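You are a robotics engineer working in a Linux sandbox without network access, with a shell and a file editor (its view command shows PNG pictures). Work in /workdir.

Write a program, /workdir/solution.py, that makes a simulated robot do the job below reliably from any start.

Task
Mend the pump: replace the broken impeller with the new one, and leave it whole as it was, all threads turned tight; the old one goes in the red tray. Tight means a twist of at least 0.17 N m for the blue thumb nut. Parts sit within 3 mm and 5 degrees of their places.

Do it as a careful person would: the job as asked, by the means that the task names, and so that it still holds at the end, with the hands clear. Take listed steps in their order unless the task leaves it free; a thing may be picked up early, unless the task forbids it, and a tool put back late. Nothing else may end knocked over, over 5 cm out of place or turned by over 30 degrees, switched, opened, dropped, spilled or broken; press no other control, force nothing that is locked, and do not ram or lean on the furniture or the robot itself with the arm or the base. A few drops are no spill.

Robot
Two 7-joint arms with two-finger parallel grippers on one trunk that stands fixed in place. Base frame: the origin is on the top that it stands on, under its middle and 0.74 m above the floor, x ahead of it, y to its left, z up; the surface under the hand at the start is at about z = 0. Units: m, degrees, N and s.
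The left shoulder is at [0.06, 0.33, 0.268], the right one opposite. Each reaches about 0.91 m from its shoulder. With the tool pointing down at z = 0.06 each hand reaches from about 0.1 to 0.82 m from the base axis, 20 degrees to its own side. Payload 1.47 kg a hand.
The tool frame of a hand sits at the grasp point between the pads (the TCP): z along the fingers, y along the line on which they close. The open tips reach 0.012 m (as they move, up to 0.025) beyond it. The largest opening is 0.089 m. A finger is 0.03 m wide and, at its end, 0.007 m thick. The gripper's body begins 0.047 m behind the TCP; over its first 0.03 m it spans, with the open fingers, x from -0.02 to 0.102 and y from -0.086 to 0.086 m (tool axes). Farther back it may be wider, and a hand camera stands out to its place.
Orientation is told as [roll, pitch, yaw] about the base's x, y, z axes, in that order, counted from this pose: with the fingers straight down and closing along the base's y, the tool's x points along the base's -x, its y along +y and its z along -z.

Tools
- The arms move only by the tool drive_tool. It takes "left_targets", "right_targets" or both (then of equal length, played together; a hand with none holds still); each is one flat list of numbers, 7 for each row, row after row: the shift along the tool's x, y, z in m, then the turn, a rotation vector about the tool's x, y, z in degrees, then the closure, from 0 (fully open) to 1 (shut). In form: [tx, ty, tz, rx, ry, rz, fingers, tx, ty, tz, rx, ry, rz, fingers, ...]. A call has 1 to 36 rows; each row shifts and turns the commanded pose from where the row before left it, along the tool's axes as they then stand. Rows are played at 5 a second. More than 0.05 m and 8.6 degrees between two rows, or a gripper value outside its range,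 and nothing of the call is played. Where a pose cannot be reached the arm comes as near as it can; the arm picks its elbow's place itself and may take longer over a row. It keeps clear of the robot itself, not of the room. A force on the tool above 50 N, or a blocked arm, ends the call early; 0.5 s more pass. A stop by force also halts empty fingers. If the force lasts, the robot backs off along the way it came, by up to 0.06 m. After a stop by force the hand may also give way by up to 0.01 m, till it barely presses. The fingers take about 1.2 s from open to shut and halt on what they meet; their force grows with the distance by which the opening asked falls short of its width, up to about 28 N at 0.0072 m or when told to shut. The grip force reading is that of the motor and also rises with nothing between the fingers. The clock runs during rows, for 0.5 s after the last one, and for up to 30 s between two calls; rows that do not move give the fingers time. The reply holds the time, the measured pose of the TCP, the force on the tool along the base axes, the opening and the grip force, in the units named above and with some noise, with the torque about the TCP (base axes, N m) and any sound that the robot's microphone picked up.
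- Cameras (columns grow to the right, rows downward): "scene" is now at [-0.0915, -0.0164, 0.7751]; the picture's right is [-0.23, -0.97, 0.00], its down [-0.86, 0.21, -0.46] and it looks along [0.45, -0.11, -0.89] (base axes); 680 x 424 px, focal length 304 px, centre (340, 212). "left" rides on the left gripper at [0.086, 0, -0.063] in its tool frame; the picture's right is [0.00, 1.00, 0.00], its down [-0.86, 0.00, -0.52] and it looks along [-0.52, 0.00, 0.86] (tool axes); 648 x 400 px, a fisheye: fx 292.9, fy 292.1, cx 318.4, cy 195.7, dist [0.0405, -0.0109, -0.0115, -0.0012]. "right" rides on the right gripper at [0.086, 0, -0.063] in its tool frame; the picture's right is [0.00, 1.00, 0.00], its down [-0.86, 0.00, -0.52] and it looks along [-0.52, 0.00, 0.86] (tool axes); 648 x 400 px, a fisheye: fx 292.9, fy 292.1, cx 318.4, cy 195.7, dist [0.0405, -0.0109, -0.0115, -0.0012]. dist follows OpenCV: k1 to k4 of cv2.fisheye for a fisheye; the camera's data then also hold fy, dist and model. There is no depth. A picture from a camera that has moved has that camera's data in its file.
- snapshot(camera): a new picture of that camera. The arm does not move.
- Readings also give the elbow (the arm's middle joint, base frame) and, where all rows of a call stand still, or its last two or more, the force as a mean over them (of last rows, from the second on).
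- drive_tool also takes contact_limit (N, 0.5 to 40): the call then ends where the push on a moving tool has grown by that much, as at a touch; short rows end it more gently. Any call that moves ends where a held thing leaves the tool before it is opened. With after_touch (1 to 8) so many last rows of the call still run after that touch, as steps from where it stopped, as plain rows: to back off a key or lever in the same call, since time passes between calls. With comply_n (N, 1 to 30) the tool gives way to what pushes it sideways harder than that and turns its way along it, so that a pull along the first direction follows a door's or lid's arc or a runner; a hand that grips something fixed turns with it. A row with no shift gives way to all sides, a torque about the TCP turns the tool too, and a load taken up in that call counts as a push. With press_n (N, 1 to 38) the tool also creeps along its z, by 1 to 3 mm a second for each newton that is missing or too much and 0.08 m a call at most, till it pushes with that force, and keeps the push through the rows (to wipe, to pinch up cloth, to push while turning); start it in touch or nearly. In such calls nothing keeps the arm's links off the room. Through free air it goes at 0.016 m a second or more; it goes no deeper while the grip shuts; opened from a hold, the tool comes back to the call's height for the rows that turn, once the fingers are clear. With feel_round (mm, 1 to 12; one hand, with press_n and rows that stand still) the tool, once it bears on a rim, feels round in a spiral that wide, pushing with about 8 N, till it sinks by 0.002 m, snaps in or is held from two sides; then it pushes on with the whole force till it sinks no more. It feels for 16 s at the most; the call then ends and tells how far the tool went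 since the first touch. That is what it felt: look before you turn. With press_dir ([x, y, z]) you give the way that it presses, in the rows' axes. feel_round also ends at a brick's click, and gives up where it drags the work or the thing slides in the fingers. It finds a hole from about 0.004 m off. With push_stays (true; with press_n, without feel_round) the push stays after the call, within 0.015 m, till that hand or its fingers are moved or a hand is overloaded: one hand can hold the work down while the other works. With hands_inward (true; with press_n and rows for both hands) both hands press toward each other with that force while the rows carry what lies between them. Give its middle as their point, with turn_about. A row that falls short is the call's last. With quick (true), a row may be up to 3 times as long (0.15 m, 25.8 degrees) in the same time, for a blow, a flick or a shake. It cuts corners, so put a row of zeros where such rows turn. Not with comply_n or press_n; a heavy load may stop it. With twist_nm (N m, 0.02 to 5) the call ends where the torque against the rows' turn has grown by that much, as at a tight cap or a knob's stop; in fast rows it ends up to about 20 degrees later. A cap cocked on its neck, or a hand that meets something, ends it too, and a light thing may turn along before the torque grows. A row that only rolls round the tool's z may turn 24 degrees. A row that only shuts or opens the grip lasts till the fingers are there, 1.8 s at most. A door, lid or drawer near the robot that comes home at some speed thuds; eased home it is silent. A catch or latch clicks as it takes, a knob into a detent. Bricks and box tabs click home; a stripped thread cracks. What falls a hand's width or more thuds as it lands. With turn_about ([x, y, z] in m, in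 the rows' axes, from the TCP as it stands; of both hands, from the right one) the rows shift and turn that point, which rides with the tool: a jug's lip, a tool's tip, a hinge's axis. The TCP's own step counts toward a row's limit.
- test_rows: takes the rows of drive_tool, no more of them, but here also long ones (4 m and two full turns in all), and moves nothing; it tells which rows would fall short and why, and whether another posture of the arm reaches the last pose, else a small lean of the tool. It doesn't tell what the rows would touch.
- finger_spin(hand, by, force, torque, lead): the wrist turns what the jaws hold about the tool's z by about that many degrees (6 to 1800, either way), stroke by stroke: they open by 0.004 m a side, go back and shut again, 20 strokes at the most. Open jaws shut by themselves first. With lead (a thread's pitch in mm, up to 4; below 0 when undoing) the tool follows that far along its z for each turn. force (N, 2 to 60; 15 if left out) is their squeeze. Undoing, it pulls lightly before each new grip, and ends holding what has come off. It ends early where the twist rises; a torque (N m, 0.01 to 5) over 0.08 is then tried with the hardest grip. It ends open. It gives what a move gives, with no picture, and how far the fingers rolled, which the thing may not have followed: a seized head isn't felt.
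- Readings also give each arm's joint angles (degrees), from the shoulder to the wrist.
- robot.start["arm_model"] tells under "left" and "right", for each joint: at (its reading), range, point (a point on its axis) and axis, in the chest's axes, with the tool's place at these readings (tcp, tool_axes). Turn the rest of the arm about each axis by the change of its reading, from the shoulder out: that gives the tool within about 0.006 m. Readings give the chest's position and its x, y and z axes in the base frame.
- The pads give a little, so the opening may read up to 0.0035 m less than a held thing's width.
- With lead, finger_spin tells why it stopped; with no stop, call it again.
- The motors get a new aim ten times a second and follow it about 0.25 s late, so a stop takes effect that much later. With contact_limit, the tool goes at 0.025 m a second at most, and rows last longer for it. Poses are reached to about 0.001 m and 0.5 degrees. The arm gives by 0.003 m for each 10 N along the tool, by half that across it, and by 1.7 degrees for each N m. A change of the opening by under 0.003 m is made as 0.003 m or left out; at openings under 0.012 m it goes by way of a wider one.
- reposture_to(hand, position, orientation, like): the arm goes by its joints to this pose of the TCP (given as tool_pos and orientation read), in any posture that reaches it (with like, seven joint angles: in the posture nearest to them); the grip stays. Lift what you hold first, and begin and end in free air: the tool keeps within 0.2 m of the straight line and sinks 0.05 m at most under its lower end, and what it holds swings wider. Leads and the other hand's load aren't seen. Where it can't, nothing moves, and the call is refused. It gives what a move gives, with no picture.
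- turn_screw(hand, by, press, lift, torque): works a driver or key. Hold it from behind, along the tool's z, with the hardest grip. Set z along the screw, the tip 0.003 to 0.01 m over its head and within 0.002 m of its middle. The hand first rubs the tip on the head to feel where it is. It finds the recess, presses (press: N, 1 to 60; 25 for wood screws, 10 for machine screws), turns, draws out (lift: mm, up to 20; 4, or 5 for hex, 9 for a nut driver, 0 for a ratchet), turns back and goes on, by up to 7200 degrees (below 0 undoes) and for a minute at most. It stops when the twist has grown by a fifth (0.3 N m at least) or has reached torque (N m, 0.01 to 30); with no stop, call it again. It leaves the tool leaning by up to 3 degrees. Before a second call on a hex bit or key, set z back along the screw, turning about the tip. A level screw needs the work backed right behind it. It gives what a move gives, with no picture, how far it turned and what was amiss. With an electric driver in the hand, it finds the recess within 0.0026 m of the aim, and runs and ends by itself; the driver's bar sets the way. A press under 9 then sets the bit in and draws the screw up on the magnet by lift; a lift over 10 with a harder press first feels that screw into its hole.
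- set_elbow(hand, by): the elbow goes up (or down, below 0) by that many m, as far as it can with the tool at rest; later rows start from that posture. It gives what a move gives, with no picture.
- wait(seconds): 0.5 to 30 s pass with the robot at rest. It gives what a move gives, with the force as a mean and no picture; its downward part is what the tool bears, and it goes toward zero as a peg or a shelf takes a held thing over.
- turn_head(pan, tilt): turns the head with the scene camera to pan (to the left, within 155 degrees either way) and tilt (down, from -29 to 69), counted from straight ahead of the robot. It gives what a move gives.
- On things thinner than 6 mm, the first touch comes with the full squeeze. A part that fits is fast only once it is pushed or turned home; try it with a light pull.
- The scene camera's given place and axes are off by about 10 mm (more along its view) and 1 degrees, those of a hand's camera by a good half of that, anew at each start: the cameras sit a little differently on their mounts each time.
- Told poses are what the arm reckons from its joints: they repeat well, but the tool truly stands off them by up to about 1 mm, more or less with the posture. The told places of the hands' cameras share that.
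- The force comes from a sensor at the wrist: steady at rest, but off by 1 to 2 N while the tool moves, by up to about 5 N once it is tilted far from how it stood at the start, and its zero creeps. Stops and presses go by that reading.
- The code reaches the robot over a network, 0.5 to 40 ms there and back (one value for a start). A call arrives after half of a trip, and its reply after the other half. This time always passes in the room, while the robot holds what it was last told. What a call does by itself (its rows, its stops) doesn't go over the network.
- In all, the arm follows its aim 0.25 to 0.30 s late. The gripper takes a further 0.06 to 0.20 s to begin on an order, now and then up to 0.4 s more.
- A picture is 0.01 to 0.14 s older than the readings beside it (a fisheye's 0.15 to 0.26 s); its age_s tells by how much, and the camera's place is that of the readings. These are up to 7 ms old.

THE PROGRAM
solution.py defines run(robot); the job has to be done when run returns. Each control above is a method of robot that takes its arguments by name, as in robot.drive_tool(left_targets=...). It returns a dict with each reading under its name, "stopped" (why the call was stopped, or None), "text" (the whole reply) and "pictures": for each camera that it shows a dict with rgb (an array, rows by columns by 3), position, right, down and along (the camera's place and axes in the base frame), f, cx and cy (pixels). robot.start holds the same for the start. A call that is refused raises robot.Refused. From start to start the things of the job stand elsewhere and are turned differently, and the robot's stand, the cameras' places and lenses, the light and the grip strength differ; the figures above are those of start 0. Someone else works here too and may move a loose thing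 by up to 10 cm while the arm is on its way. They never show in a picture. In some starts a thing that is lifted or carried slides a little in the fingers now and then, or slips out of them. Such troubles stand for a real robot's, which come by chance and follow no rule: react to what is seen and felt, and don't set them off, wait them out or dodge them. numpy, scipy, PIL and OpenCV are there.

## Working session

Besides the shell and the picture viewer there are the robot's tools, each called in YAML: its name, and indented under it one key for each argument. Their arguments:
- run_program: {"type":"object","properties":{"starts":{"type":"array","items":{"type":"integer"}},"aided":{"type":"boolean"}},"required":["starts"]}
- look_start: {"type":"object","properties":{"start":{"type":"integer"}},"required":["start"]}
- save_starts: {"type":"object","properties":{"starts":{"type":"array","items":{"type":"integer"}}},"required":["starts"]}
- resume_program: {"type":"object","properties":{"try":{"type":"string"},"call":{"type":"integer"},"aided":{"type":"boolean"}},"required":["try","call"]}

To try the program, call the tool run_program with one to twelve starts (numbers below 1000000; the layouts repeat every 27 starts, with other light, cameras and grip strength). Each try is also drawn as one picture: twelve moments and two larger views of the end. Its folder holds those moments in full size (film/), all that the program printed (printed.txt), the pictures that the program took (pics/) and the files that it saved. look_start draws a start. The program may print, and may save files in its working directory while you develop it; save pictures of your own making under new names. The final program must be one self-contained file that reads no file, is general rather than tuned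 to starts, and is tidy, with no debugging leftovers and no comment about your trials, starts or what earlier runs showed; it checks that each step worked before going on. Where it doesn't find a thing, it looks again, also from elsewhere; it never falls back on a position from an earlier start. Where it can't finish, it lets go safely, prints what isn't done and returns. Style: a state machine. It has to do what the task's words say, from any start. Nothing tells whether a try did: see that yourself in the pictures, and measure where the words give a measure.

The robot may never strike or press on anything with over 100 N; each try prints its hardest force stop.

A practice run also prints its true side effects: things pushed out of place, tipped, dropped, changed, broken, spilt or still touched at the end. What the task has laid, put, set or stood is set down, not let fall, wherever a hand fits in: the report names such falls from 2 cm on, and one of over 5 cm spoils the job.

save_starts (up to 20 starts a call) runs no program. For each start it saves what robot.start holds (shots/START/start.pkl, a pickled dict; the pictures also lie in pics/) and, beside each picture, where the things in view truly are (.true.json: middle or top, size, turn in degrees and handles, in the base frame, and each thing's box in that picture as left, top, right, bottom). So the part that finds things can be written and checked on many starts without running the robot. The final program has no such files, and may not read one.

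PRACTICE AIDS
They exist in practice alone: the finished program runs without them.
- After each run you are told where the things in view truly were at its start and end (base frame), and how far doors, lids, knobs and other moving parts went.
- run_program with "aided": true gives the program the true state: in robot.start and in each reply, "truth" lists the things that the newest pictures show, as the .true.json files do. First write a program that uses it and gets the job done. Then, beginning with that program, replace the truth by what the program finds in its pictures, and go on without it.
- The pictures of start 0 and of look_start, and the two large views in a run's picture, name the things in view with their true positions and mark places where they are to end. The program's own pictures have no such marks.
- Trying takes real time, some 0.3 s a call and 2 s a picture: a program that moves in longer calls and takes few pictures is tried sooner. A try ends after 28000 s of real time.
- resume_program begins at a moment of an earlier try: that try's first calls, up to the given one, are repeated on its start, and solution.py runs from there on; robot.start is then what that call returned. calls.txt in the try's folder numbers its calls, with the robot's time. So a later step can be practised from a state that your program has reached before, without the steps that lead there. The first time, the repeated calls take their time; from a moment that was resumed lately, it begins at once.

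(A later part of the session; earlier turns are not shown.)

```bash
cd /workdir; cat src/10_geometry.py src/20_shapes.py src/30_vision.py
```

```text
"""Mends the pump: takes off the nuts and the housing, swaps the impeller, and puts all together again.

The right arm does the work and its hand camera the looking. Things are found by their colour, and
measured by fitting their shapes to the edges in the pictures. The state machine is `Job`, at the end.
"""

import collections
import contextlib
import copy
import enum
import functools
import itertools
import math

import cv2
import numpy as np
from scipy import ndimage
from scipy.spatial.transform import Rotation

# ---------------------------------------------------------------- geometry

UP = np.array([0.0, 0.0, 1.0])
FINGERS_DOWN = np.diag([1.0, -1.0, -1.0])
POSTS = SHOULDER, MAST, LEFT_SHOULDER = np.array([(0.06, -0.33, 0), (0, 0, 0), (0.06, 0.33, 0)])


def wrap(angle, period=360.0):
    return (angle + period / 2) % period - period / 2


def unit(angle):
    return np.array([math.cos(math.radians(angle)), math.sin(math.radians(angle)), 0.0])


def bearing(vector):
    return math.degrees(math.atan2(vector[1], vector[0]))


def rotation(vector):
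    return Rotation.from_rotvec(np.array(vector, float), degrees=True).as_matrix()


def rotation_vector(matrix):
    return Rotation.from_matrix(matrix[:3, :3]).as_rotvec(degrees=True)


def frame(origin=(0, 0, 0), axes=None):
    pose = np.eye(4)
    pose[:3, 3] = origin
    if axes is not None:
        pose[:3, :3] = axes
    return pose


def spin(angle):
    return frame(axes=rotation([0, 0, angle]))


def inverse(pose):
    return np.linalg.inv(pose)


def put(pose, points):
    return np.asarray(points, float) @ pose[:3, :3].T + pose[:3, 3]


def raised(pose, by):
    return frame(by * UP) @ pose


def at_height(pose, z):
    return raised(pose, z - pose[2, 3])


def apart(first, second):
    """Distance between two poses as seen from above."""
    return float(np.linalg.norm(first[:2, 3] - second[:2, 3]))


def tilt(pose):
    return math.degrees(math.acos(np.clip(pose[2, 2], -1, 1)))


def tool_pose(point, heading, lean=(0, 0, 0)):
    """Fingers down and the camera toward `heading`, then leant by a rotation vector."""
    return frame(point, rotation(lean) @ rotation([0, 0, heading]) @ FINGERS_DOWN)


def pitched_tool(point, heading, pitch):
    """Leant about the line on which the fingers close; a positive pitch lowers the camera."""
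    return tool_pose(point, heading, pitch * unit(heading + 90))


def lean_of(tool):
    axis = np.cross(-UP, tool[:3, 2])
    return axis / max(np.linalg.norm(axis), 1e-9) * (180 - tilt(tool))


def heading_of(tool):
    return bearing(rotation(-lean_of(tool)) @ tool[:3, 0])


class Solid:
    """A box, or a tube about its own z."""

    def __init__(self, pose, half, is_round=False, bore=0.0):
        self.pose, self.half = pose, np.array(half, float)
        self.is_round, self.bore = is_round, bore

    @property
    def top(self):
        return self.pose[2, 3] + np.abs(self.pose[2, :3]) @ self.half

    def local(self, points):
        return (points - self.pose[:3, 3]) @ self.pose[:3, :3]

    def gap(self, points):
        """About how near the points come to it; below zero if one lies inside."""
        offsets = np.abs(self.local(points))
        if self.is_round:
            offsets[:, :2] = np.linalg.norm(offsets[:, :2], axis=1, keepdims=True)
        return (offsets - self.half).max(axis=1).min()

    def depth(self, eye, rays):
        """How far along each ray from the eye the solid is met; infinite where it is missed."""
        start, rays = self.local(eye), rays @ self.pose[:3, :3] + 1e-12
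        half = np.maximum(self.half - 0.0003, 1e-5)
        ends = np.stack([(-half - start) / rays, (half - start) / rays])
        enter, leave = ends.min(axis=0).max(axis=1), ends.max(axis=0).min(axis=1)
        if self.is_round:
            a, b = np.sum(rays[:, :2] ** 2, axis=1), rays[:, :2] @ start[:2]
            root = np.sqrt(np.maximum(b * b - a * (start[:2] @ start[:2] - half[0] ** 2), 0))
            enter, leave = np.maximum(enter, (-b - root) / a), np.minimum(leave, (-b + root) / a)
        return np.where(np.maximum(enter, 0) < leave, enter, np.inf)

    def surface(self, step):
        """Points all over the outside."""
        spans = [np.linspace(-1, 1, math.ceil(2 * half / step) + 1) for half in self.half]
        points = np.stack(np.meshgrid(*spans), axis=-1).reshape(-1, 3)
        points = points[np.abs(points).max(axis=1) == 1]
        if self.is_round:
            points[:, :2] /= np.maximum(np.linalg.norm(points[:, :2], axis=1, keepdims=True), 1)
        return put(self.pose, points * self.half)

    def edges(self, eye, step):
        """Points on the rims and outlines, with the direction of the edge at each."""
        points, tangents = [], []

        def line(middle, axis):
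            count = max(1, round(2 * self.half[axis] / step))
            along = np.eye(3)[axis]
            points.append(middle + np.outer((2 * np.arange(count) + 1) / count - 1, along * self.half[axis]))
            tangents.append(np.tile(along, (count, 1)))

        if self.is_round:
            for radius in filter(None, (self.half[0], self.bore)):
                angles = np.linspace(0, 2 * np.pi, max(12, round(2 * np.pi * radius / step)), endpoint=False)
                ring = np.stack([np.cos(angles), np.sin(angles), 0 * angles], axis=1)
                for end in (-1, 1):
                    points.append(ring * radius + end * self.half[2] * UP)
                    tangents.append(np.cross(UP, ring))
            seen_from = self.local(eye)
            reach = np.hypot(*seen_from[:2])
            if reach > self.half[0]:
                aside = math.degrees(math.acos(self.half[0] / reach))
                for side in (-1, 1):
                    line(self.half[0] * unit(bearing(seen_from) + side * aside), 2)
        else:
            for axis in range(3):
                for signs in ((-1, -1), (-1, 1), (1, -1), (1, 1)):
                    line(self.half * np.insert(signs, axis, 0), axis)
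        return put(self.pose, np.vstack(points)), np.vstack(tangents) @ self.pose[:3, :3].T


def box(x, y, z, pose=np.eye(4)):
    spans = np.array([x, y, z], float)
    return Solid(pose @ frame(spans.mean(axis=1)), np.ptp(spans, axis=1) / 2)


def tube(radius, z, bore=0.0, pose=np.eye(4)):
    return Solid(pose @ frame(np.mean(z) * UP), (radius, radius, np.ptp(z) / 2), True, bore)


def placed(solids, pose):
    return [Solid(pose @ solid.pose, solid.half, solid.is_round, solid.bore) for solid in solids]


def nearest(solids, eye, rays):
    """How far along each ray the first of the solids is met."""
    depth = np.full(len(rays), np.inf)
    if solids and len(rays):
        middles = np.array([solid.pose[:3, 3] for solid in solids]) - eye
        along = np.maximum(middles @ (rays / np.linalg.norm(rays, axis=1, keepdims=True)).T, 0).max(axis=1)
        for solid, passing in zip(solids, np.sum(middles ** 2, axis=1) - along ** 2):
            if passing < solid.half @ solid.half:
                depth = np.minimum(depth, solid.depth(eye, rays))
    return depth


def surface(solids, step=0.005):
    return np.vstack([solid.surface(step) for solid in solids])


# ---------------------------------------------------------------- the shapes of things
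# Every part has its origin in the middle of its underside. The pump's is on its axis, in
# the top of the plate, with x toward the stud that lies opposite the outlet.

BOARD_HEIGHT, PLATE_HEIGHT = 0.015, 0.074
BOSS_TOP, STUD_TOP, SHAFT_TOP = 0.0314, 0.0436, 0.020
THREAD, PITCH = 0.0064, 0.001
TRAY_FLOOR = 0.004

STUDS = [spin(angle) @ frame((0.053, 0, 0)) for angle in (0, 125, -125)]
PLATE = [tube(0.0658, (-0.003, 0))]
PINS = [tube(0.003, (0, STUD_TOP), pose=stud) for stud in STUDS] + [tube(0.003, (0, SHAFT_TOP))]
BOARD = box((-0.075, 0.075), (-0.06, 0.06), (-PLATE_HEIGHT, BOARD_HEIGHT - PLATE_HEIGHT))
STAND = [BOARD, tube(0.0658, (-0.008, -0.003)), box((-0.1, 0.1), (-0.012, 0.012), (-0.074, -0.068)),
         box((-0.044, 0.044), (-0.04, 0.04), (-0.06, -0.008)), box((-0.03, 0.03), (-0.052, -0.04), (-0.06, -0.025)),
         *(tube(0.005, (-0.068, -0.062), pose=frame((x, 0, 0))) for x in (-0.088, 0.088))]

MAST_FOOT = [box((-0.12, 0.072), (-0.03, 0.03), (0, 0.1))]
COLUMNS = [tube(0.045, (0, 0.27), pose=frame(post)) for post in (SHOULDER, LEFT_SHOULDER)]

OUTLET = frame((0, 0, 0.0151), rotation([0, -90, 0]))
HOUSING = [tube(0.0325, (0, 0.0315)), tube(0.0168, (0.0315, 0.0584), bore=0.0132),
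           tube(0.0106, (0.026, 0.066), 0.0078, OUTLET), tube(0.0118, (0.06, 0.063), pose=OUTLET),
           *(tube(0.008, (0, BOSS_TOP), 0.00345, stud) for stud in STUDS),
           *(box((-0.024, -0.006), (-0.0023, 0.0023), (0, 0.0291), stud) for stud in STUDS)]
KNOB = [tube(0.01215, (0.0053, 0.0142)), tube(0.0032, (0.0149, 0.015))]
COLLAR = [tube(0.007, (0, 0.0045), bore=0.003)]
ROTOR = [tube(0.0211, (0.001, 0.003)), tube(0.0081, (0.003, 0.023), bore=0.0032)]
VANES = [box((0.007, 0.0211), (-0.0012, 0.0012), (0.003, 0.0148), spin(angle)) for angle in (0, 90, 180, 270)]
TRAY = [box((-0.063, 0.063), (-0.048, 0.048), (0, TRAY_FLOOR)),
        *(box((-0.0635, 0.0635), (side * 0.0475, side * 0.049), (0, 0.025)) for side in (-1, 1)),
        *(box((side * 0.062, side * 0.0635), (-0.049, 0.049), (0, 0.025)) for side in (-1, 1))]


def finger_reach(gap):
    """How far the finger tips stand out beyond the TCP."""
    return float(np.interp(gap, (0, 0.018, 0.036, 0.053, 0.071, 0.089),
                           (0.0248, 0.0259, 0.0254, 0.0229, 0.0192, 0.0128)))


def fingers(gap):
    """The fingers and their links, in the tool's frame."""
    tip, solids = finger_reach(gap), [box((-0.025, 0.025), (-0.06, 0.06), (-0.08, -0.045))]
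    for side in (-1, 1):
        pad = side * gap / 2
        solids += [box((-0.015, 0.015), (pad, pad + side * 0.008), (tip - 0.045, tip)),
                   box((-0.015, 0.015), (pad + side * 0.004, pad + side * 0.014), (tip - 0.06, tip - 0.02)),
                   box((-0.018, 0.018), (pad + side * 0.005, pad + side * 0.045), (-0.06, tip - 0.042))]
    return solids


WRIST = [box((0.02, 0.105), (-0.022, 0.022), (-0.10, -0.052)), tube(0.047, (-0.17, -0.08)), tube(0.075, (-0.28, -0.17))]
# The underside and the end of the forearm, from the wrist joint.
FOREARM = surface([box((-0.05, 0.33), (-0.05, 0.05), (-0.055, -0.054)),
                   box((-0.051, -0.05), (-0.05, 0.05), (-0.05, 0.05))], 0.015)


@functools.cache
def hand_points(opening):
    return surface(fingers(opening) + WRIST, 0.01)

# ---------------------------------------------------------------- pictures

def chroma(rgb):
    """Greenness and warmth, which hardly change with the brightness."""
    red, green, blue = np.moveaxis(np.log(rgb + 6), -1, 0)
    return np.stack([green - (red + blue) / 2, (red - blue) / 2], axis=-1)


class Camera:
    """What all pictures of the hand camera share: its lens, its mounting and the table's colour."""

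    def __init__(self, picture, tool):
        axes = np.array([picture[key] for key in ("right", "down", "along")]).T
        self.mount = inverse(tool) @ frame(picture["position"], Rotation.from_matrix(axes).as_matrix())
        self.focal = np.array([picture["f"], picture["fy"]])
        self.centre = np.array([picture["cx"], picture["cy"]])
        self.lens = [*picture["dist"][::-1], 1.0]
        self.table = np.zeros(2)

    def learn_table(self, views):
        """Colours are told apart by how they differ from the table's, which cancels the light's cast."""
        points = np.mgrid[0.05:0.4:0.01, -0.45:0.2:0.01, 0:1].reshape(3, -1).T
        tones = np.vstack([view.sample(view.chroma, points[view.sees(points)]) for view in views])
        self.table = np.median(tones[tones[:, 0] > np.percentile(tones[:, 0], 30)], axis=0)


class View:
    """A picture of the hand camera and the pose of the tool that it was taken from."""

    def __init__(self, camera, picture, tool, gap):
        self.camera, self.tool, self.fingers = camera, tool, placed(fingers(gap), tool)
        self.rgb = cv2.GaussianBlur(np.asarray(picture["rgb"], np.float32), (0, 0), 0.7)
        self.chroma = chroma(cv2.GaussianBlur(self.rgb, (0, 0), 0.9))
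        self.masks = {}

    @property
    def pose(self):
        return self.tool @ self.camera.mount

    @property
    def eye(self):
        return self.pose[:3, 3]

    def project(self, points):
        q = put(inverse(self.pose), points)
        aside = np.linalg.norm(q[..., :2], axis=-1, keepdims=True) + 1e-12
        angle = np.minimum(np.arctan2(aside, q[..., 2:]), 1.4)
        bent = angle * np.polyval(self.camera.lens, angle ** 2)
        return self.camera.centre + self.camera.focal * q[..., :2] / aside * bent

    def rays(self, pixels):
        flat = (np.asarray(pixels, float) - self.camera.centre) / self.camera.focal
        angle = bent = np.linalg.norm(flat, axis=-1, keepdims=True) + 1e-12
        for _ in range(5):
            angle = bent / np.polyval(self.camera.lens, angle ** 2)
        return np.concatenate([flat / bent * np.sin(angle), np.cos(angle)], axis=-1) @ self.pose[:3, :3].T

    def on_level(self, pixels, z):
        rays = self.rays(pixels)
        return self.eye + rays * (z - self.eye[2]) / np.minimum(rays[..., 2:], -0.05)

    def pixel_size(self, point):
        return float(np.linalg.norm(point - self.eye) / self.camera.focal[0])

    def inside(self, pixels):
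        in_frame = np.all((pixels > 3) & (pixels < np.array(self.rgb.shape[1::-1]) - 4), axis=-1)
        return in_frame & (np.linalg.norm((pixels - self.camera.centre) / self.camera.focal, axis=-1) < 1.06)

    def sees(self, points, screens=()):
        hidden = nearest([*screens, *self.fingers], self.eye, points - self.eye) < 1
        return self.inside(self.project(points)) & ~hidden

    def sample(self, image, points):
        pixels = self.project(points)
        columns, rows = (np.round(pixels) * self.inside(pixels)[..., None]).astype(int).T
        return image[rows, columns]

    def mask(self, colour):
        if not self.masks:
            green, warm = np.moveaxis(self.chroma - self.camera.table, -1, 0)
            light = self.rgb.mean(axis=2)
            table = (green > -0.045) & (green < 0.07) & (np.abs(warm) < 0.07) & (light > 45)
            usual = np.median(light[table]) if table.any() else 120
            grey = (green < -0.055) & (green > -0.2) & (np.abs(warm) < 0.11)
            tests = {"table": table, "blue": (warm < -0.12) & (green < -0.05), "red": (green < -0.27) & (warm > 0.12),
                     "brown": (green > -0.22) & (warm > 0.15), "pale": grey & (light > 0.4 * usual)}
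            lit = self.inside(np.indices(light.shape[::-1]).T)
            for name, test in tests.items():
                self.masks[name] = cv2.morphologyEx((test & lit).astype(np.uint8), cv2.MORPH_OPEN, np.ones((3, 3))) > 0
        return self.masks[colour]

    def mask_paler(self, plate):
        """Adds the colour "paler": what is pale, less the plate, which is a dull grey itself."""
        outline = cv2.convexHull(self.project(surface(plate)).astype(np.int32))
        covered = cv2.dilate(cv2.fillConvexPoly(np.zeros(self.rgb.shape[:2]), outline, 1), np.ones((5, 5))) > 0
        light = self.rgb.mean(axis=2)
        dull = light < 1.45 * np.percentile(light[covered], 40) if covered.any() else covered
        self.masks["paler"] = self.mask("pale") & ~(covered & dull)

    def is_bare(self, spot, radius, screens):
        """Whether the table shows all round the spot, as far as that can be seen."""
        points = spot + radius * np.array([share * unit(turn) for share in (0.3, 0.6, 1) for turn in range(0, 360, 15)])
        return np.sum(~self.sample(self.mask("table"), points[self.sees(points, screens)])) < 0.25 * len(points)

    def blobs(self, colour, ignore=None):
        """The patches of a colour, as arrays of pixels; `ignore` tells which pixels to leave out."""
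        mask = self.mask(colour).copy()
        if ignore and mask.any():
            mask[mask] = ~ignore(self, np.argwhere(mask)[:, ::-1])
            mask = ndimage.binary_opening(mask, np.ones((4, 4)))
        labels, _ = ndimage.label(mask)
        patches = [np.argwhere(labels[window] == label)[:, ::-1] + (window[1].start, window[0].start)
                   for label, window in enumerate(ndimage.find_objects(labels), 1)]
        return [patch for patch in patches if len(patch) >= 20]

    def cover(self, solids, colour, trim, screens):
        """A grid of pixels round the solids, which of them lie within their outline, and which have the colour."""
        outline = self.project(surface(solids, 0.02))
        low, high = outline.min(axis=0), outline.max(axis=0)
        spans = np.linspace(low - 0.2 * (high - low), high + 0.2 * (high - low), 32).T
        pixels = np.stack(np.meshgrid(*spans), axis=-1).reshape(-1, 2)
        pixels = pixels[self.inside(pixels)]
        eye, rays = self.eye, self.rays(pixels)
        own, trimmed, other = (nearest(group, eye, rays) for group in (solids, trim, [*screens, *self.fingers]))
        open_to_view = np.isinf(other) | (own < other)
        coloured = self.mask(colour)[tuple(np.round(pixels).astype(int).T[::-1])]
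        return pixels, (own < trimmed) & open_to_view, coloured & open_to_view

    def slopes(self, points):
        """Pixels moved per metre along each axis."""
        return (self.project(points[:, None] + 1e-5 * np.eye(3)) - self.project(points)[:, None]) / 1e-5

    def match_edges(self, solids, screens, span):
        """Looks across each visible edge of the solids for one in the picture, up to `span` pixels away.

        Gives the points on the edges, how a move of each shows across its edge, the offsets
        found in pixels, and how clear each edge is (0 to 1).
        """
        step = 3 * self.pixel_size(solids[0].pose[:3, 3])
        points, tangents = map(np.vstack, zip(*(solid.edges(self.eye, step) for solid in solids)))
        seen = self.sees(points, [*solids, *screens])
        points, tangents = points[seen], tangents[seen]
        if len(points) == 0:
            return points, points, np.zeros(0), np.zeros(0)
        slopes = self.slopes(points)
        along = np.einsum("nk,nki->ni", tangents, slopes)
        along /= np.linalg.norm(along, axis=1, keepdims=True) + 1e-9
        across = along[:, ::-1] * (1, -1)
        offsets = np.arange(-span - 1, span + 1.1, 0.5)
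        grid = self.project(points)[:, None] + offsets[:, None] * across[:, None]
        profile = sum(cv2.remap(self.rgb, (grid + side * along[:, None]).astype(np.float32), None, cv2.INTER_CUBIC)
                      for side in (-1.2, 0, 1.2)) / 3
        rise = np.linalg.norm(profile[:, 2:] - profile[:, :-2], axis=2)
        before, middle, after, offsets = rise[:, :-2], rise[:, 1:-1], rise[:, 2:], offsets[2:-2]
        merit = np.sqrt(middle) * (middle >= before) * (middle > after) * np.exp(-(offsets / span) ** 2)
        best = np.arange(len(points)), merit.argmax(axis=1)
        bend = np.minimum(before[best] - 2 * middle[best] + after[best], -1e-6)
        found = offsets[best[1]] + 0.25 * np.clip((before[best] - after[best]) / bend, -1, 1)
        clear = (merit[best] > 0) * np.clip((middle[best] - 2) / 6, 0, 1)
        return points, np.einsum("nki,ni->nk", slopes, across), found, clear

    def match_knobs(self, solids, screens, span):
        """The same for the middles of knobs and of the blue patches nearest to them."""
        points = np.array([solid.pose[:3, 3] for solid in solids])
        middles = np.array([patch.mean(axis=0) for patch in self.blobs("blue")] + [(-999, -999)])
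        offsets = middles - self.project(points)[:, None]
        offsets = offsets[np.arange(len(points)), np.linalg.norm(offsets, axis=2).argmin(axis=1)]
        clear = self.sees(points, screens) * (np.linalg.norm(offsets, axis=1) < span) * span ** 2 / 8
        return points.repeat(2, 0), self.slopes(points).swapaxes(1, 2).reshape(-1, 3), offsets.ravel(), clear.repeat(2)


def twist(values):
    return frame(values[:3], rotation(values[3:]))


def twist_slopes(about, points, slopes):
    """Pixels per metre of shift and per degree of turn in the frame `about`."""
    slopes = slopes @ about[:3, :3]
    return np.hstack([slopes, np.radians(np.cross(put(inverse(about), points), slopes))])


def fit(shape, pose, views, leeway, about=None, screens=(), spans=(6, 4, 3, 2, 2),
        mount_leeway=(0,) * 6, match=View.match_edges):
    """Moves a shape until it lies on what the pictures show.

    `leeway` is how far it may be expected to shift and turn in the frame `about` (its own by
    default); with `mount_leeway` the camera's mounting is corrected along with it.
    Gives the pose and the share of the shape's edges that were found.
    """
    about = pose if about is None else about
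    scale, camera = np.array([*leeway, *mount_leeway], float), views[0].camera
    moved, hits = np.zeros(12), []
    for span in spans:
        normal, pull, hits = np.eye(12), -moved, []
        for view in views:
            points, slopes, offsets, clear = match(view, placed(shape, pose), screens, span)
            rows = np.hstack([twist_slopes(about, points, slopes), -twist_slopes(view.pose, points, slopes)]) * scale
            weights = clear / (1 + (offsets / (0.3 * span)) ** 2) / (0.5 * span) ** 2
            normal, pull = normal + rows.T @ (rows * weights[:, None]), pull + rows.T @ (weights * offsets)
            hits.extend(clear * (np.abs(offsets) < 1))
        step = np.linalg.solve(normal, pull)
        moved += step
        pose = about @ twist((step * scale)[:6]) @ inverse(about) @ pose
        camera.mount = camera.mount @ twist((step * scale)[6:])
    return pose, sum(hits) / max(len(hits), 20)
```

```bash
cd /workdir; cat src/35_scene.py src/38_bench.py
```

```text
# ---------------------------------------------------------------- the things on the table

CELL, CORNER, CELLS = 0.005, np.array([-0.15, -0.7]), (160, 230)
GRID = CORNER + CELL * (np.moveaxis(np.indices(CELLS), 0, -1) + 0.5)
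TALL, TALLEST = 0.15, 0.29
PITCHES, STEEP = range(-24, 25, 8), range(-64, -39, 8)  # of the tool: as a rule, and to stand a fallen part up
DEPTH = 0.008  # how far the finger tips reach below the centre of a grip
SEAT, HAND, LOOSE, SCRAPPED = "on its seat", "in the hand", "lying loose", "in the tray"
CORNERED, ASTRAY = "in a tight spot", "not in sight"

# The width between the pads, the point of the part between them, and the degrees between the ways of closing.
Grip = collections.namedtuple("Grip", "width centre step")


def cells(points):
    return tuple(np.clip((np.asarray(points)[..., :2] - CORNER) // CELL, 0, np.array(CELLS) - 1).astype(int).T)


def distances(point):
    return np.linalg.norm(GRID - point[:2], axis=-1)


def widened(heights, margin):
    size = 2 * round(margin / CELL) + 1
    return cv2.dilate(heights, cv2.getStructuringElement(cv2.MORPH_ELLIPSE, (size, size)))


def tops(solids):
    """A map of how high the solids stand."""
    heights = np.zeros(CELLS)
    for solid in solids:
        points = solid.surface(0.004)
        np.maximum.at(heights, cells(points), points[:, 2])
    return heights


def carve(heights, views):
    """Lowers a map of how high anything can stand: where the table is seen, nothing is in the line of sight."""
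    heights = heights.copy()
    for view in views:
        bare = ndimage.binary_erosion(view.mask("table"))
        for z in (0, 0.015, 0.03, 0.05, 0.08, 0.11, 0.14, 0.17, 0.2, 0.23, 0.26):
            doubtful = heights > z
            points = np.insert(GRID[doubtful], 2, z, axis=1)
            if z < view.eye[2] - 0.05:
                heights[doubtful] = np.where(view.sample(bare, points), z, heights[doubtful])
    return np.minimum(heights, ndimage.median_filter(heights, 3))


class Relief:
    """A height map that tells what room the hand has."""

    MARGINS = (0, 0.005, 0.01, 0.015, 0.02, 0.03)

    def __init__(self, heights):
        self.layers = {margin: widened(heights, margin) for margin in self.MARGINS}

    def rise_needed(self, points, margin):
        return float(np.max(self.layers[margin][cells(points)] - points[:, 2]))

    def room(self, points):
        """The widest sideways margin that the points keep; below zero where they touch."""
        return max([margin for margin in self.MARGINS if self.rise_needed(points, margin) < 0], default=-1)


class Part:
    """A loose thing: what it looks like, how it can be held, and where it was last seen."""

    def __init__(self, name, shape, colour, *, grips=(), rescue=None, trim=(), period=0, tumbles=(), thread=0.0):
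        self.name, self.shape, self.colour = name, shape, colour
        self.trim = list(trim)  # pieces of another colour
        self.upright_grips, self.rescue = grips, rescue  # when it stands, the best first; when it has tumbled
        self.period = period  # degrees after which it looks the same again; 0 for a round part
        self.rolls = range(0, period or 1, 15)
        self.tumbles = dict(tumbles)  # the tilts at which it can come to rest, and how it can then be rolled
        self.thread = thread  # how far above its seat it can be screwed
        self.points = surface(shape + self.trim)
        self.marks = self.points[::len(self.points) // 30]
        self.height, self.radius = self.points[:, 2].max(), np.linalg.norm(self.points[:, :2], axis=1).max()
        self.middle = np.array([*self.points[:, :2].mean(axis=0), self.height / 2])
        self.pose, self.place, self.seat = None, ASTRAY, None

    @property
    def solids(self):
        return [] if self.place in (ASTRAY, HAND) else placed(self.shape + self.trim, self.pose)

    @property
    def tumbled(self):
        return tilt(self.pose) > 12

    @property
    def grips(self):
        return [self.rescue] if self.tumbled else self.upright_grips

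    def sits_at(self, pose):
        askew = wrap(bearing(self.pose[:, 0]) - bearing(pose[:, 0]), self.period) if self.period else 0
        return np.linalg.norm((self.pose - pose)[:3, 3]) < 0.0025 and max(tilt(self.pose), abs(askew)) < 4

    def seen_at(self, pose):
        self.pose, self.place = pose, LOOSE
        if self.seat is not None:
            seat = raised(self.seat, np.clip(pose[2, 3] - self.seat[2, 3], 0, self.thread))
            if self.sits_at(seat):
                self.pose, self.place = seat, SEAT

    def bottom(self, pose):
        return put(pose, self.points)[:, 2].min()

    def sunk(self, pose, level):
        """How far it would reach into what it lies on."""
        return max(level - self.bottom(pose) - 0.002, 0)

    def turned(self, point, yaw, tipped, roll):
        """Its pose with the middle at the point, rolled about its own axis and tipped toward `yaw`."""
        return frame(point) @ spin(yaw) @ frame(axes=rotation([0, tipped, 0])) @ spin(roll) @ frame(-self.middle)

    def resting(self, point, level, yaw=0, tipped=0, roll=0):
        """Its pose where it lies on a level surface, with its middle over the point."""
        pose = self.turned(point, yaw, tipped, roll)
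        return raised(pose, level - self.bottom(pose)) if tipped else at_height(pose, level)

    def rest_poses(self, point, level):
        """For each tilt at which it can lie, the ways in which it can be turned."""
        upright = [self.resting(point, level, roll=roll) for roll in self.rolls]
        return [upright] + [[self.resting(point, level, yaw, tipped, roll) for roll in rolls
                             for yaw in (range(0, 360, 30) if tipped < 180 else self.rolls)]
                            for tipped, rolls in self.tumbles.items()]

    def grip_poses(self, grip, pitches=(), shifts=()):
        """Tool poses that close across it, upright or pitched; `shifts` are places across the width of the pads."""
        centre, pitches = put(self.pose, grip.centre), pitches or (PITCHES[:-2] if self.tumbled else PITCHES)
        lowest = max(centre[2] - DEPTH, self.bottom(self.pose) + 0.001)
        for angle, pitch in itertools.product(range(0, 360, grip.step), pitches):
            across = self.pose[:3, :3] @ unit(angle)
            tool = pitched_tool(centre, bearing(across) + 90, pitch)
            # As a rule it is to sit near the corner of the pads that will be the lower one when it is set down.
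            for shift in shifts or [0.006 if self.tumbled else 0.007 * np.clip(4 * tool[2, 0], -1, 1)]:
                corner = put(tool, (shift - 0.015 * np.sign(tool[2, 0]), 0, finger_reach(grip.width)))
                if abs(across[2]) < 0.14:
                    yield tool @ frame((shift, 0, (lowest - corner[2]) / tool[2, 2]))

    def shows_in(self, view, pose, screens):
        return view.sees(put(pose, self.marks), screens).mean() > 0.45

    def covers(self, pose, views, screens):
        """Its outline and its colour in each of the pictures that show its place."""
        return [(view, *view.cover(placed(self.shape, pose), self.colour, placed(self.trim, pose), screens))
                for view in views if self.shows_in(view, pose, screens)]

    def likeness(self, pose, views, screens):
        """How well its outline and the patches of its colour cover each other (0 to 1)."""
        overlaps = [np.sum(outline & coloured) / max(np.sum(outline | coloured), 120)
                    for _, _, outline, coloured in self.covers(pose, views, screens)]
        return sum(overlaps) / max(len(overlaps), 1)

    def centred(self, pose, views, screens):
        """The pose, shifted toward the middle of its colour if that fits better; and its likeness."""
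        level, shifts = put(pose, self.middle)[2], []
        for view, pixels, outline, coloured in self.covers(pose, views, screens):
            if outline.any() and coloured.any():
                off_middle = np.linalg.norm(pixels - pixels[outline].mean(axis=0), axis=1)
                near = coloured & (off_middle < 1.1 * off_middle[outline].max())
                middles = [pixels[chosen].mean(axis=0) for chosen in (outline, near if near.any() else outline)]
                shifts.append(np.diff(view.on_level(middles, level), axis=0)[0])
        poses = [pose, frame(np.mean(shifts, axis=0)) @ pose] if shifts else [pose]
        return surest([(pose, self.likeness(pose, views, screens)) for pose in poses])

    def shuffle(self, pose, views, leeway, screens, about):
        """Moves it by coarse steps, as long as its outline comes to cover its colour better."""
        best = pose, self.likeness(pose, views, screens)
        steps = [step for step in np.diag(leeway) if step[:3].max() > 0.002 or step[3:].max() > 2]
        for share, step in itertools.product((1, 1, 0.5, 0.5), steps):
            poses = [about @ twist(sign * share * step) @ inverse(about) @ best[0] for sign in (1, -1)]
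            best = surest([best, *((pose, self.likeness(pose, views, screens) - 0.005) for pose in poses)])
        return best[0]

    def refine(self, pose, views, leeway, screens, about=None):
        """Fits it to the pictures; gives the pose and how well edges and colour bear that out."""
        about = frame(put(pose, self.middle)) if about is None else about
        fits = [fit(self.shape + self.trim, guess, views, leeway, about, screens)
                for guess in (pose, self.shuffle(pose, views, leeway, screens, about))]
        best, score = surest([(to, math.sqrt(support * self.likeness(to, views, screens))) for to, support in fits])
        unseen_turn = 0 if self.period else rotation_vector(inverse(pose) @ best)[2]
        return best @ spin(-unseen_turn), score


def surest(fits):
    return max(fits, key=lambda fitted: fitted[1])


def find_pump(views):
    """Three blue knobs, at the height of the nuts and as far apart as the studs."""
    studs = np.array([stud[:3, 3] for stud in STUDS])
    best, best_score = None, 0.5
    for view in views:
        knobs = [view.on_level(patch.mean(axis=0), PLATE_HEIGHT + BOSS_TOP + 0.01) for patch in view.blobs("blue")]
        for first, second in itertools.permutations(knobs, 2):
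            for stud in studs[1:]:
                if abs(np.linalg.norm(second - first) - np.linalg.norm(stud - studs[0])) < 0.012:
                    turn = spin(bearing(second - first) - bearing(stud - studs[0]))
                    pose = at_height(frame(first - put(turn, studs[0])) @ turn, PLATE_HEIGHT)
                    misses = [min(np.linalg.norm((knob - point)[:2]) for knob in knobs) for point in put(pose, studs)]
                    points = put(pose, studs + (BOSS_TOP + 0.01) * UP)
                    echoes = [other.sample(ndimage.binary_dilation(other.mask("blue"), iterations=8), points).mean()
                              for other in views if other is not view] if sum(misses) < 0.015 else [-9]
                    score = sum(echoes) - sum(misses) * 20
                    if score > best_score:
                        best, best_score = pose, score
    return best


KNURL, INLET, MOUTH = Grip(0.0245, 0.0095 * UP, 15), Grip(0.0336, 0.043 * UP, 15), Grip(0.0336, 0.052 * UP, 15)
VANE_ENDS, HUB, RIM = Grip(0.042, 0.013 * UP, 90), Grip(0.016, 0.0238 * UP, 15), Grip(0.042, 0.004 * UP, 15)
BOSSES = [Grip(0.016, put(stud, BOSS_TOP / 2 * UP), 180) for stud in STUDS]
ON_TABLE = (0, TRAY_FLOOR, BOARD_HEIGHT)  # levels on which a part can come to lie
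ON_PUMP = (PLATE_HEIGHT, PLATE_HEIGHT + BOSS_TOP, PLATE_HEIGHT + STUD_TOP)
STANDING, LYING = (0.005, 0.005, 0.0005, 0, 0, 10), (0.005, 0.005, 0.003, 8, 8, 10)  # leeway of a fit
SURE, PLAIN = 0.6, 0.78  # scores of a fit that will do, and of one that leaves no doubt
OVERHANG = 0.025  # how far a tall thing may stand out beyond what is seen of it
FROM_POSTS = np.min([distances(post) for post in POSTS], axis=0)
# How high clutter is taken to be at most. The arm keeps clear of the robot by itself, so only the feet of that count.
CEILING = np.where((FROM_POSTS < 0.12) | (GRID[..., 0] < 0), 0.02, TALLEST)


class Housing(Part):
    """Unlike the small parts it can hang outward off the studs, and upside down it is taken by its highest boss."""

    def __init__(self):
        super().__init__("housing", HOUSING, "pale", grips=[INLET], rescue=MOUTH, period=360,
                         tumbles={90: [62, -62, 157, -157], 121: [62, -62], 144: [157, -157], 180: [0]})

    @property
    def grips(self):
        if tilt(self.pose) < 105:
            return super().grips
        return [max(BOSSES, key=lambda boss: put(self.pose, boss.centre)[2])]

    def sunk(self, pose, level):
        return super().sunk(pose, level) if level < PLATE_HEIGHT else 0

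    def rest_poses(self, point, level):
        upright, *tumbled = super().rest_poses(point, level)
        away, tilts = bearing(point - self.seat[:3, 3]), (18, 47) if level == PLATE_HEIGHT else ()
        hanging = [self.turned(point, away, tipped, roll) for tipped in tilts for roll in self.rolls]
        return [upright + hanging, sum(tumbled, [])]

    def grip_poses(self, grip, pitches=(), shifts=()):
        if tilt(self.pose) < 105:
            return super().grip_poses(grip, pitches, shifts)
        outside = self.pose[:3, :3] @ unit(bearing(grip.centre))
        centre, heading = put(self.pose, grip.centre) + 0.003 * outside, bearing(self.pose[:3, 2] + 0.05 * outside)
        tools = [pitched_tool(centre, heading + turn, pitch) @ frame((0, 0, DEPTH - finger_reach(grip.width)))
                 for turn in range(0, 360, grip.step) for pitch in pitches or range(-56, 57, 8)]
        return [tool for tool in tools if tool[:3, 2] @ outside < -0.4]


class Bench:
    """All that is known about the table."""

    def __init__(self):
        self.nuts = [Part("nut", KNOB, "blue", grips=[KNURL], rescue=KNURL, trim=COLLAR, thread=THREAD,
                          tumbles={46: [0], 90: [0], 180: [0]}) for _ in STUDS]
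        self.housing = Housing()
        self.old = Part("old impeller", ROTOR, "brown", grips=[HUB], rescue=RIM, tumbles={90: [0], 130: [0], 180: [0]})
        self.new = Part("new impeller", ROTOR + VANES, "pale", grips=[VANE_ENDS, HUB], rescue=RIM, period=90,
                        tumbles={134: [0, 45], 111: [0, 45], 180: [0]})
        self.tray = Part("tray", TRAY, "red", period=180)
        self.parts = [*self.nuts, self.housing, self.old, self.new, self.tray]
        self.pump, self.clutter = None, np.full(CELLS, TALLEST)

    def place_pump(self, pose):
        self.pump = self.new.seat = self.old.seat = self.housing.seat = pose
        for nut, stud in zip(self.nuts, STUDS):
            nut.seat = pose @ raised(stud, BOSS_TOP)
        for part in (*self.nuts, self.housing, self.old):
            part.pose, part.place = part.seat, SEAT

    def lying(self, place):
        return [part for part in self.parts if part.place == place]

    def fallen(self):
        """Parts that are still needed, and have tumbled or lie on the pump."""
        return [part for part in self.lying(LOOSE)
                if part not in (self.old, self.tray) and (part.tumbled or part.pose[2, 3] > 0.03)]

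    def solids(self, without=None):
        pump = [] if self.pump is None else placed(PLATE + PINS + STAND, self.pump)
        return MAST_FOOT + pump + [solid for part in self.parts if part is not without for solid in part.solids]

    def screens(self, without=None):
        """All that is known to hide things from the camera."""
        return COLUMNS + self.solids(without)

    def relief(self, without=None, overhang=OVERHANG):
        unseen = max([part.height for part in self.lying(ASTRAY)], default=0)
        clutter = np.minimum(self.clutter, CEILING)
        overhangs = widened(clutter * (clutter > TALL), overhang)
        return Relief(np.max([clutter, overhangs, tops(self.solids(without)) + unseen], axis=0))

    def gap(self, points, solids):
        """How near the points come to the solids; below zero where they meet these or the clutter."""
        if np.any(np.minimum(self.clutter, CEILING)[cells(points)] > points[:, 2]):
            return -1
        return min(solid.gap(points) for solid in solids)

    def parking(self, part, near):
        """Bare spots on the table that leave room round the part, the handiest first."""
        heights = np.pad(np.maximum(self.clutter, tops(self.solids()))[1:-1, 1:-1], 1, constant_values=TALLEST)
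        from_low, from_high, from_tall = (CELL * ndimage.distance_transform_edt(heights < z)
                                          for z in (0.002, 0.045, TALL))
        room = np.minimum(from_low - part.radius, from_high - 0.045)
        awkward = sum(np.maximum(berth - distances(post), 0) for post, berth in zip(POSTS, (0.27, 0.21, 0.26)))
        for lack in (0.19 - from_tall, distances(SHOULDER) - 0.52, 3 * (0.04 - room)):
            awkward += np.maximum(lack, 0)
        cost = np.where((room > 0.012) & (GRID[..., 0] > 0.1), 0.2 * distances(near) + awkward, np.inf)
        for _ in range(10):
            if np.isfinite(cost).any():
                spot = np.append(GRID[np.unravel_index(cost.argmin(), CELLS)], 0)
                cost[distances(spot) < 0.06] = np.inf
                yield spot

    def distrust(self, point, radius):
        """Counts a place as cluttered until the table is seen there again."""
        self.clutter = np.maximum(self.clutter, 0.03 * (distances(point) < radius))

    def account_for(self, solids):
        """What is known by its shape no longer counts as clutter."""
        self.clutter[widened(tops(solids), 0.02) > 0] = 0

    def is_in_tray(self, point):
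        return bool(np.all(np.abs(put(inverse(self.tray.pose), point)) < (0.055, 0.04, 0.03)))

    def shows_in_tray(self, part, view):
        return any(self.is_in_tray(point) for point, _ in self.leads(part, [view], (TRAY_FLOOR,)))

    def leads(self, part, views, levels):
        """Where patches of the colour and of the part's size would lie on these levels, if something bears it there."""
        known, on_pump = widened(tops(self.solids(part)), 0.005 + part.radius / 2), levels is ON_PUMP
        alike = [solid for other in self.parts if other is not part and other.colour == part.colour
                 for solid in other.solids] + ([] if on_pump else placed(PLATE, self.pump))

        def ignore(view, pixels):
            points = view.on_level(pixels, levels[0] + part.height / 2)
            off_map = np.linalg.norm(GRID[cells(points)] - points[:, :2], axis=1) > CELL
            walled = (self.clutter[cells(points)] > 0.12) | (FROM_POSTS[cells(points)] < 0.075)
            for z in (0.05, 0.09, 0.13):
                walled |= self.clutter[cells(view.on_level(pixels, z))] > 0.22
            return off_map | walled | np.isfinite(nearest(alike, view.eye, view.rays(pixels)))

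        found = [(put(part.seat, part.middle), part.seat[2, 3])] if on_pump and part.seat is not None else []
        for view in views:
            for patch, level in itertools.product(view.blobs(part.colour, ignore), levels):
                point = view.on_level(patch.mean(axis=0), level + part.height / 2)
                size = math.sqrt(len(patch)) * view.pixel_size(point) / (2 * part.radius)
                fresh = all(np.linalg.norm(point - other) > 0.15 * part.radius for other, _ in found)
                borne = level <= known[cells(point)] + 0.002 and BOARD.gap(put(inverse(self.pump), [point])) > 0
                if 0.3 < size < 1.2 and fresh and borne:
                    found.append((point, level))
        return found

    def fits(self, part, views, levels):
        """Tries the part at the best leads, in the likeliest poses of each group; gives the best fit of each."""
        model, screens, ranked = part, self.screens(part), []
        if levels is ON_PUMP:  # there it has to be told from the plate, and only what stands higher can hide it
            model, screens = copy.copy(part), [solid for solid in screens if solid.top > PLATE_HEIGHT + 0.001]
            model.colour = part.colour.replace("pale", "paler")
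            for view in views:
                view.mask_paler(placed(PLATE, self.pump))

        def tried(guess, level, nearby):
            leeway = STANDING if levels is ON_TABLE and tilt(guess) < 1 else LYING
            pose, score = model.refine(guess, nearby, leeway, screens)
            for _ in range(2):
                if leeway is LYING and 0.42 < score < PLAIN:
                    pose, score = part.refine(pose, nearby, leeway, self.screens(part))
            score *= min(model.likeness(pose, nearby, screens) / 0.4, 1)
            return pose, score - 0.07 * (tilt(pose) > 12) - 30 * part.sunk(pose, level)

        for point, level in self.leads(model, views, levels):
            pose = part.resting(point, level)
            nearby = sorted((view for view in views if part.shows_in(view, pose, screens)),
                            key=lambda view: view.pixel_size(point))[:3]
            ranked.append((model.likeness(pose, nearby, screens) + 0.04 * len(nearby), point, level, nearby))
        for likeness, point, level, nearby in sorted(ranked, key=lambda lead: -lead[0])[:4]:
            for group in part.rest_poses(point, level) if likeness > 0.32 else ():
                guesses = sorted((model.centred(pose, nearby, screens) for pose in group), key=lambda guess: -guess[1])
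                yield surest(tried(guess, level, nearby) for guess, _ in guesses[:6])

    def locate(self, part, views):
        """The part's likeliest pose in the pictures, and how well they bear it out."""
        best = None, 0.0
        for fitted in itertools.chain(self.fits(part, views, ON_TABLE), self.fits(part, views, ON_PUMP)):
            best = surest([best, fitted])
            if best[1] > PLAIN:
                break
        return best
```

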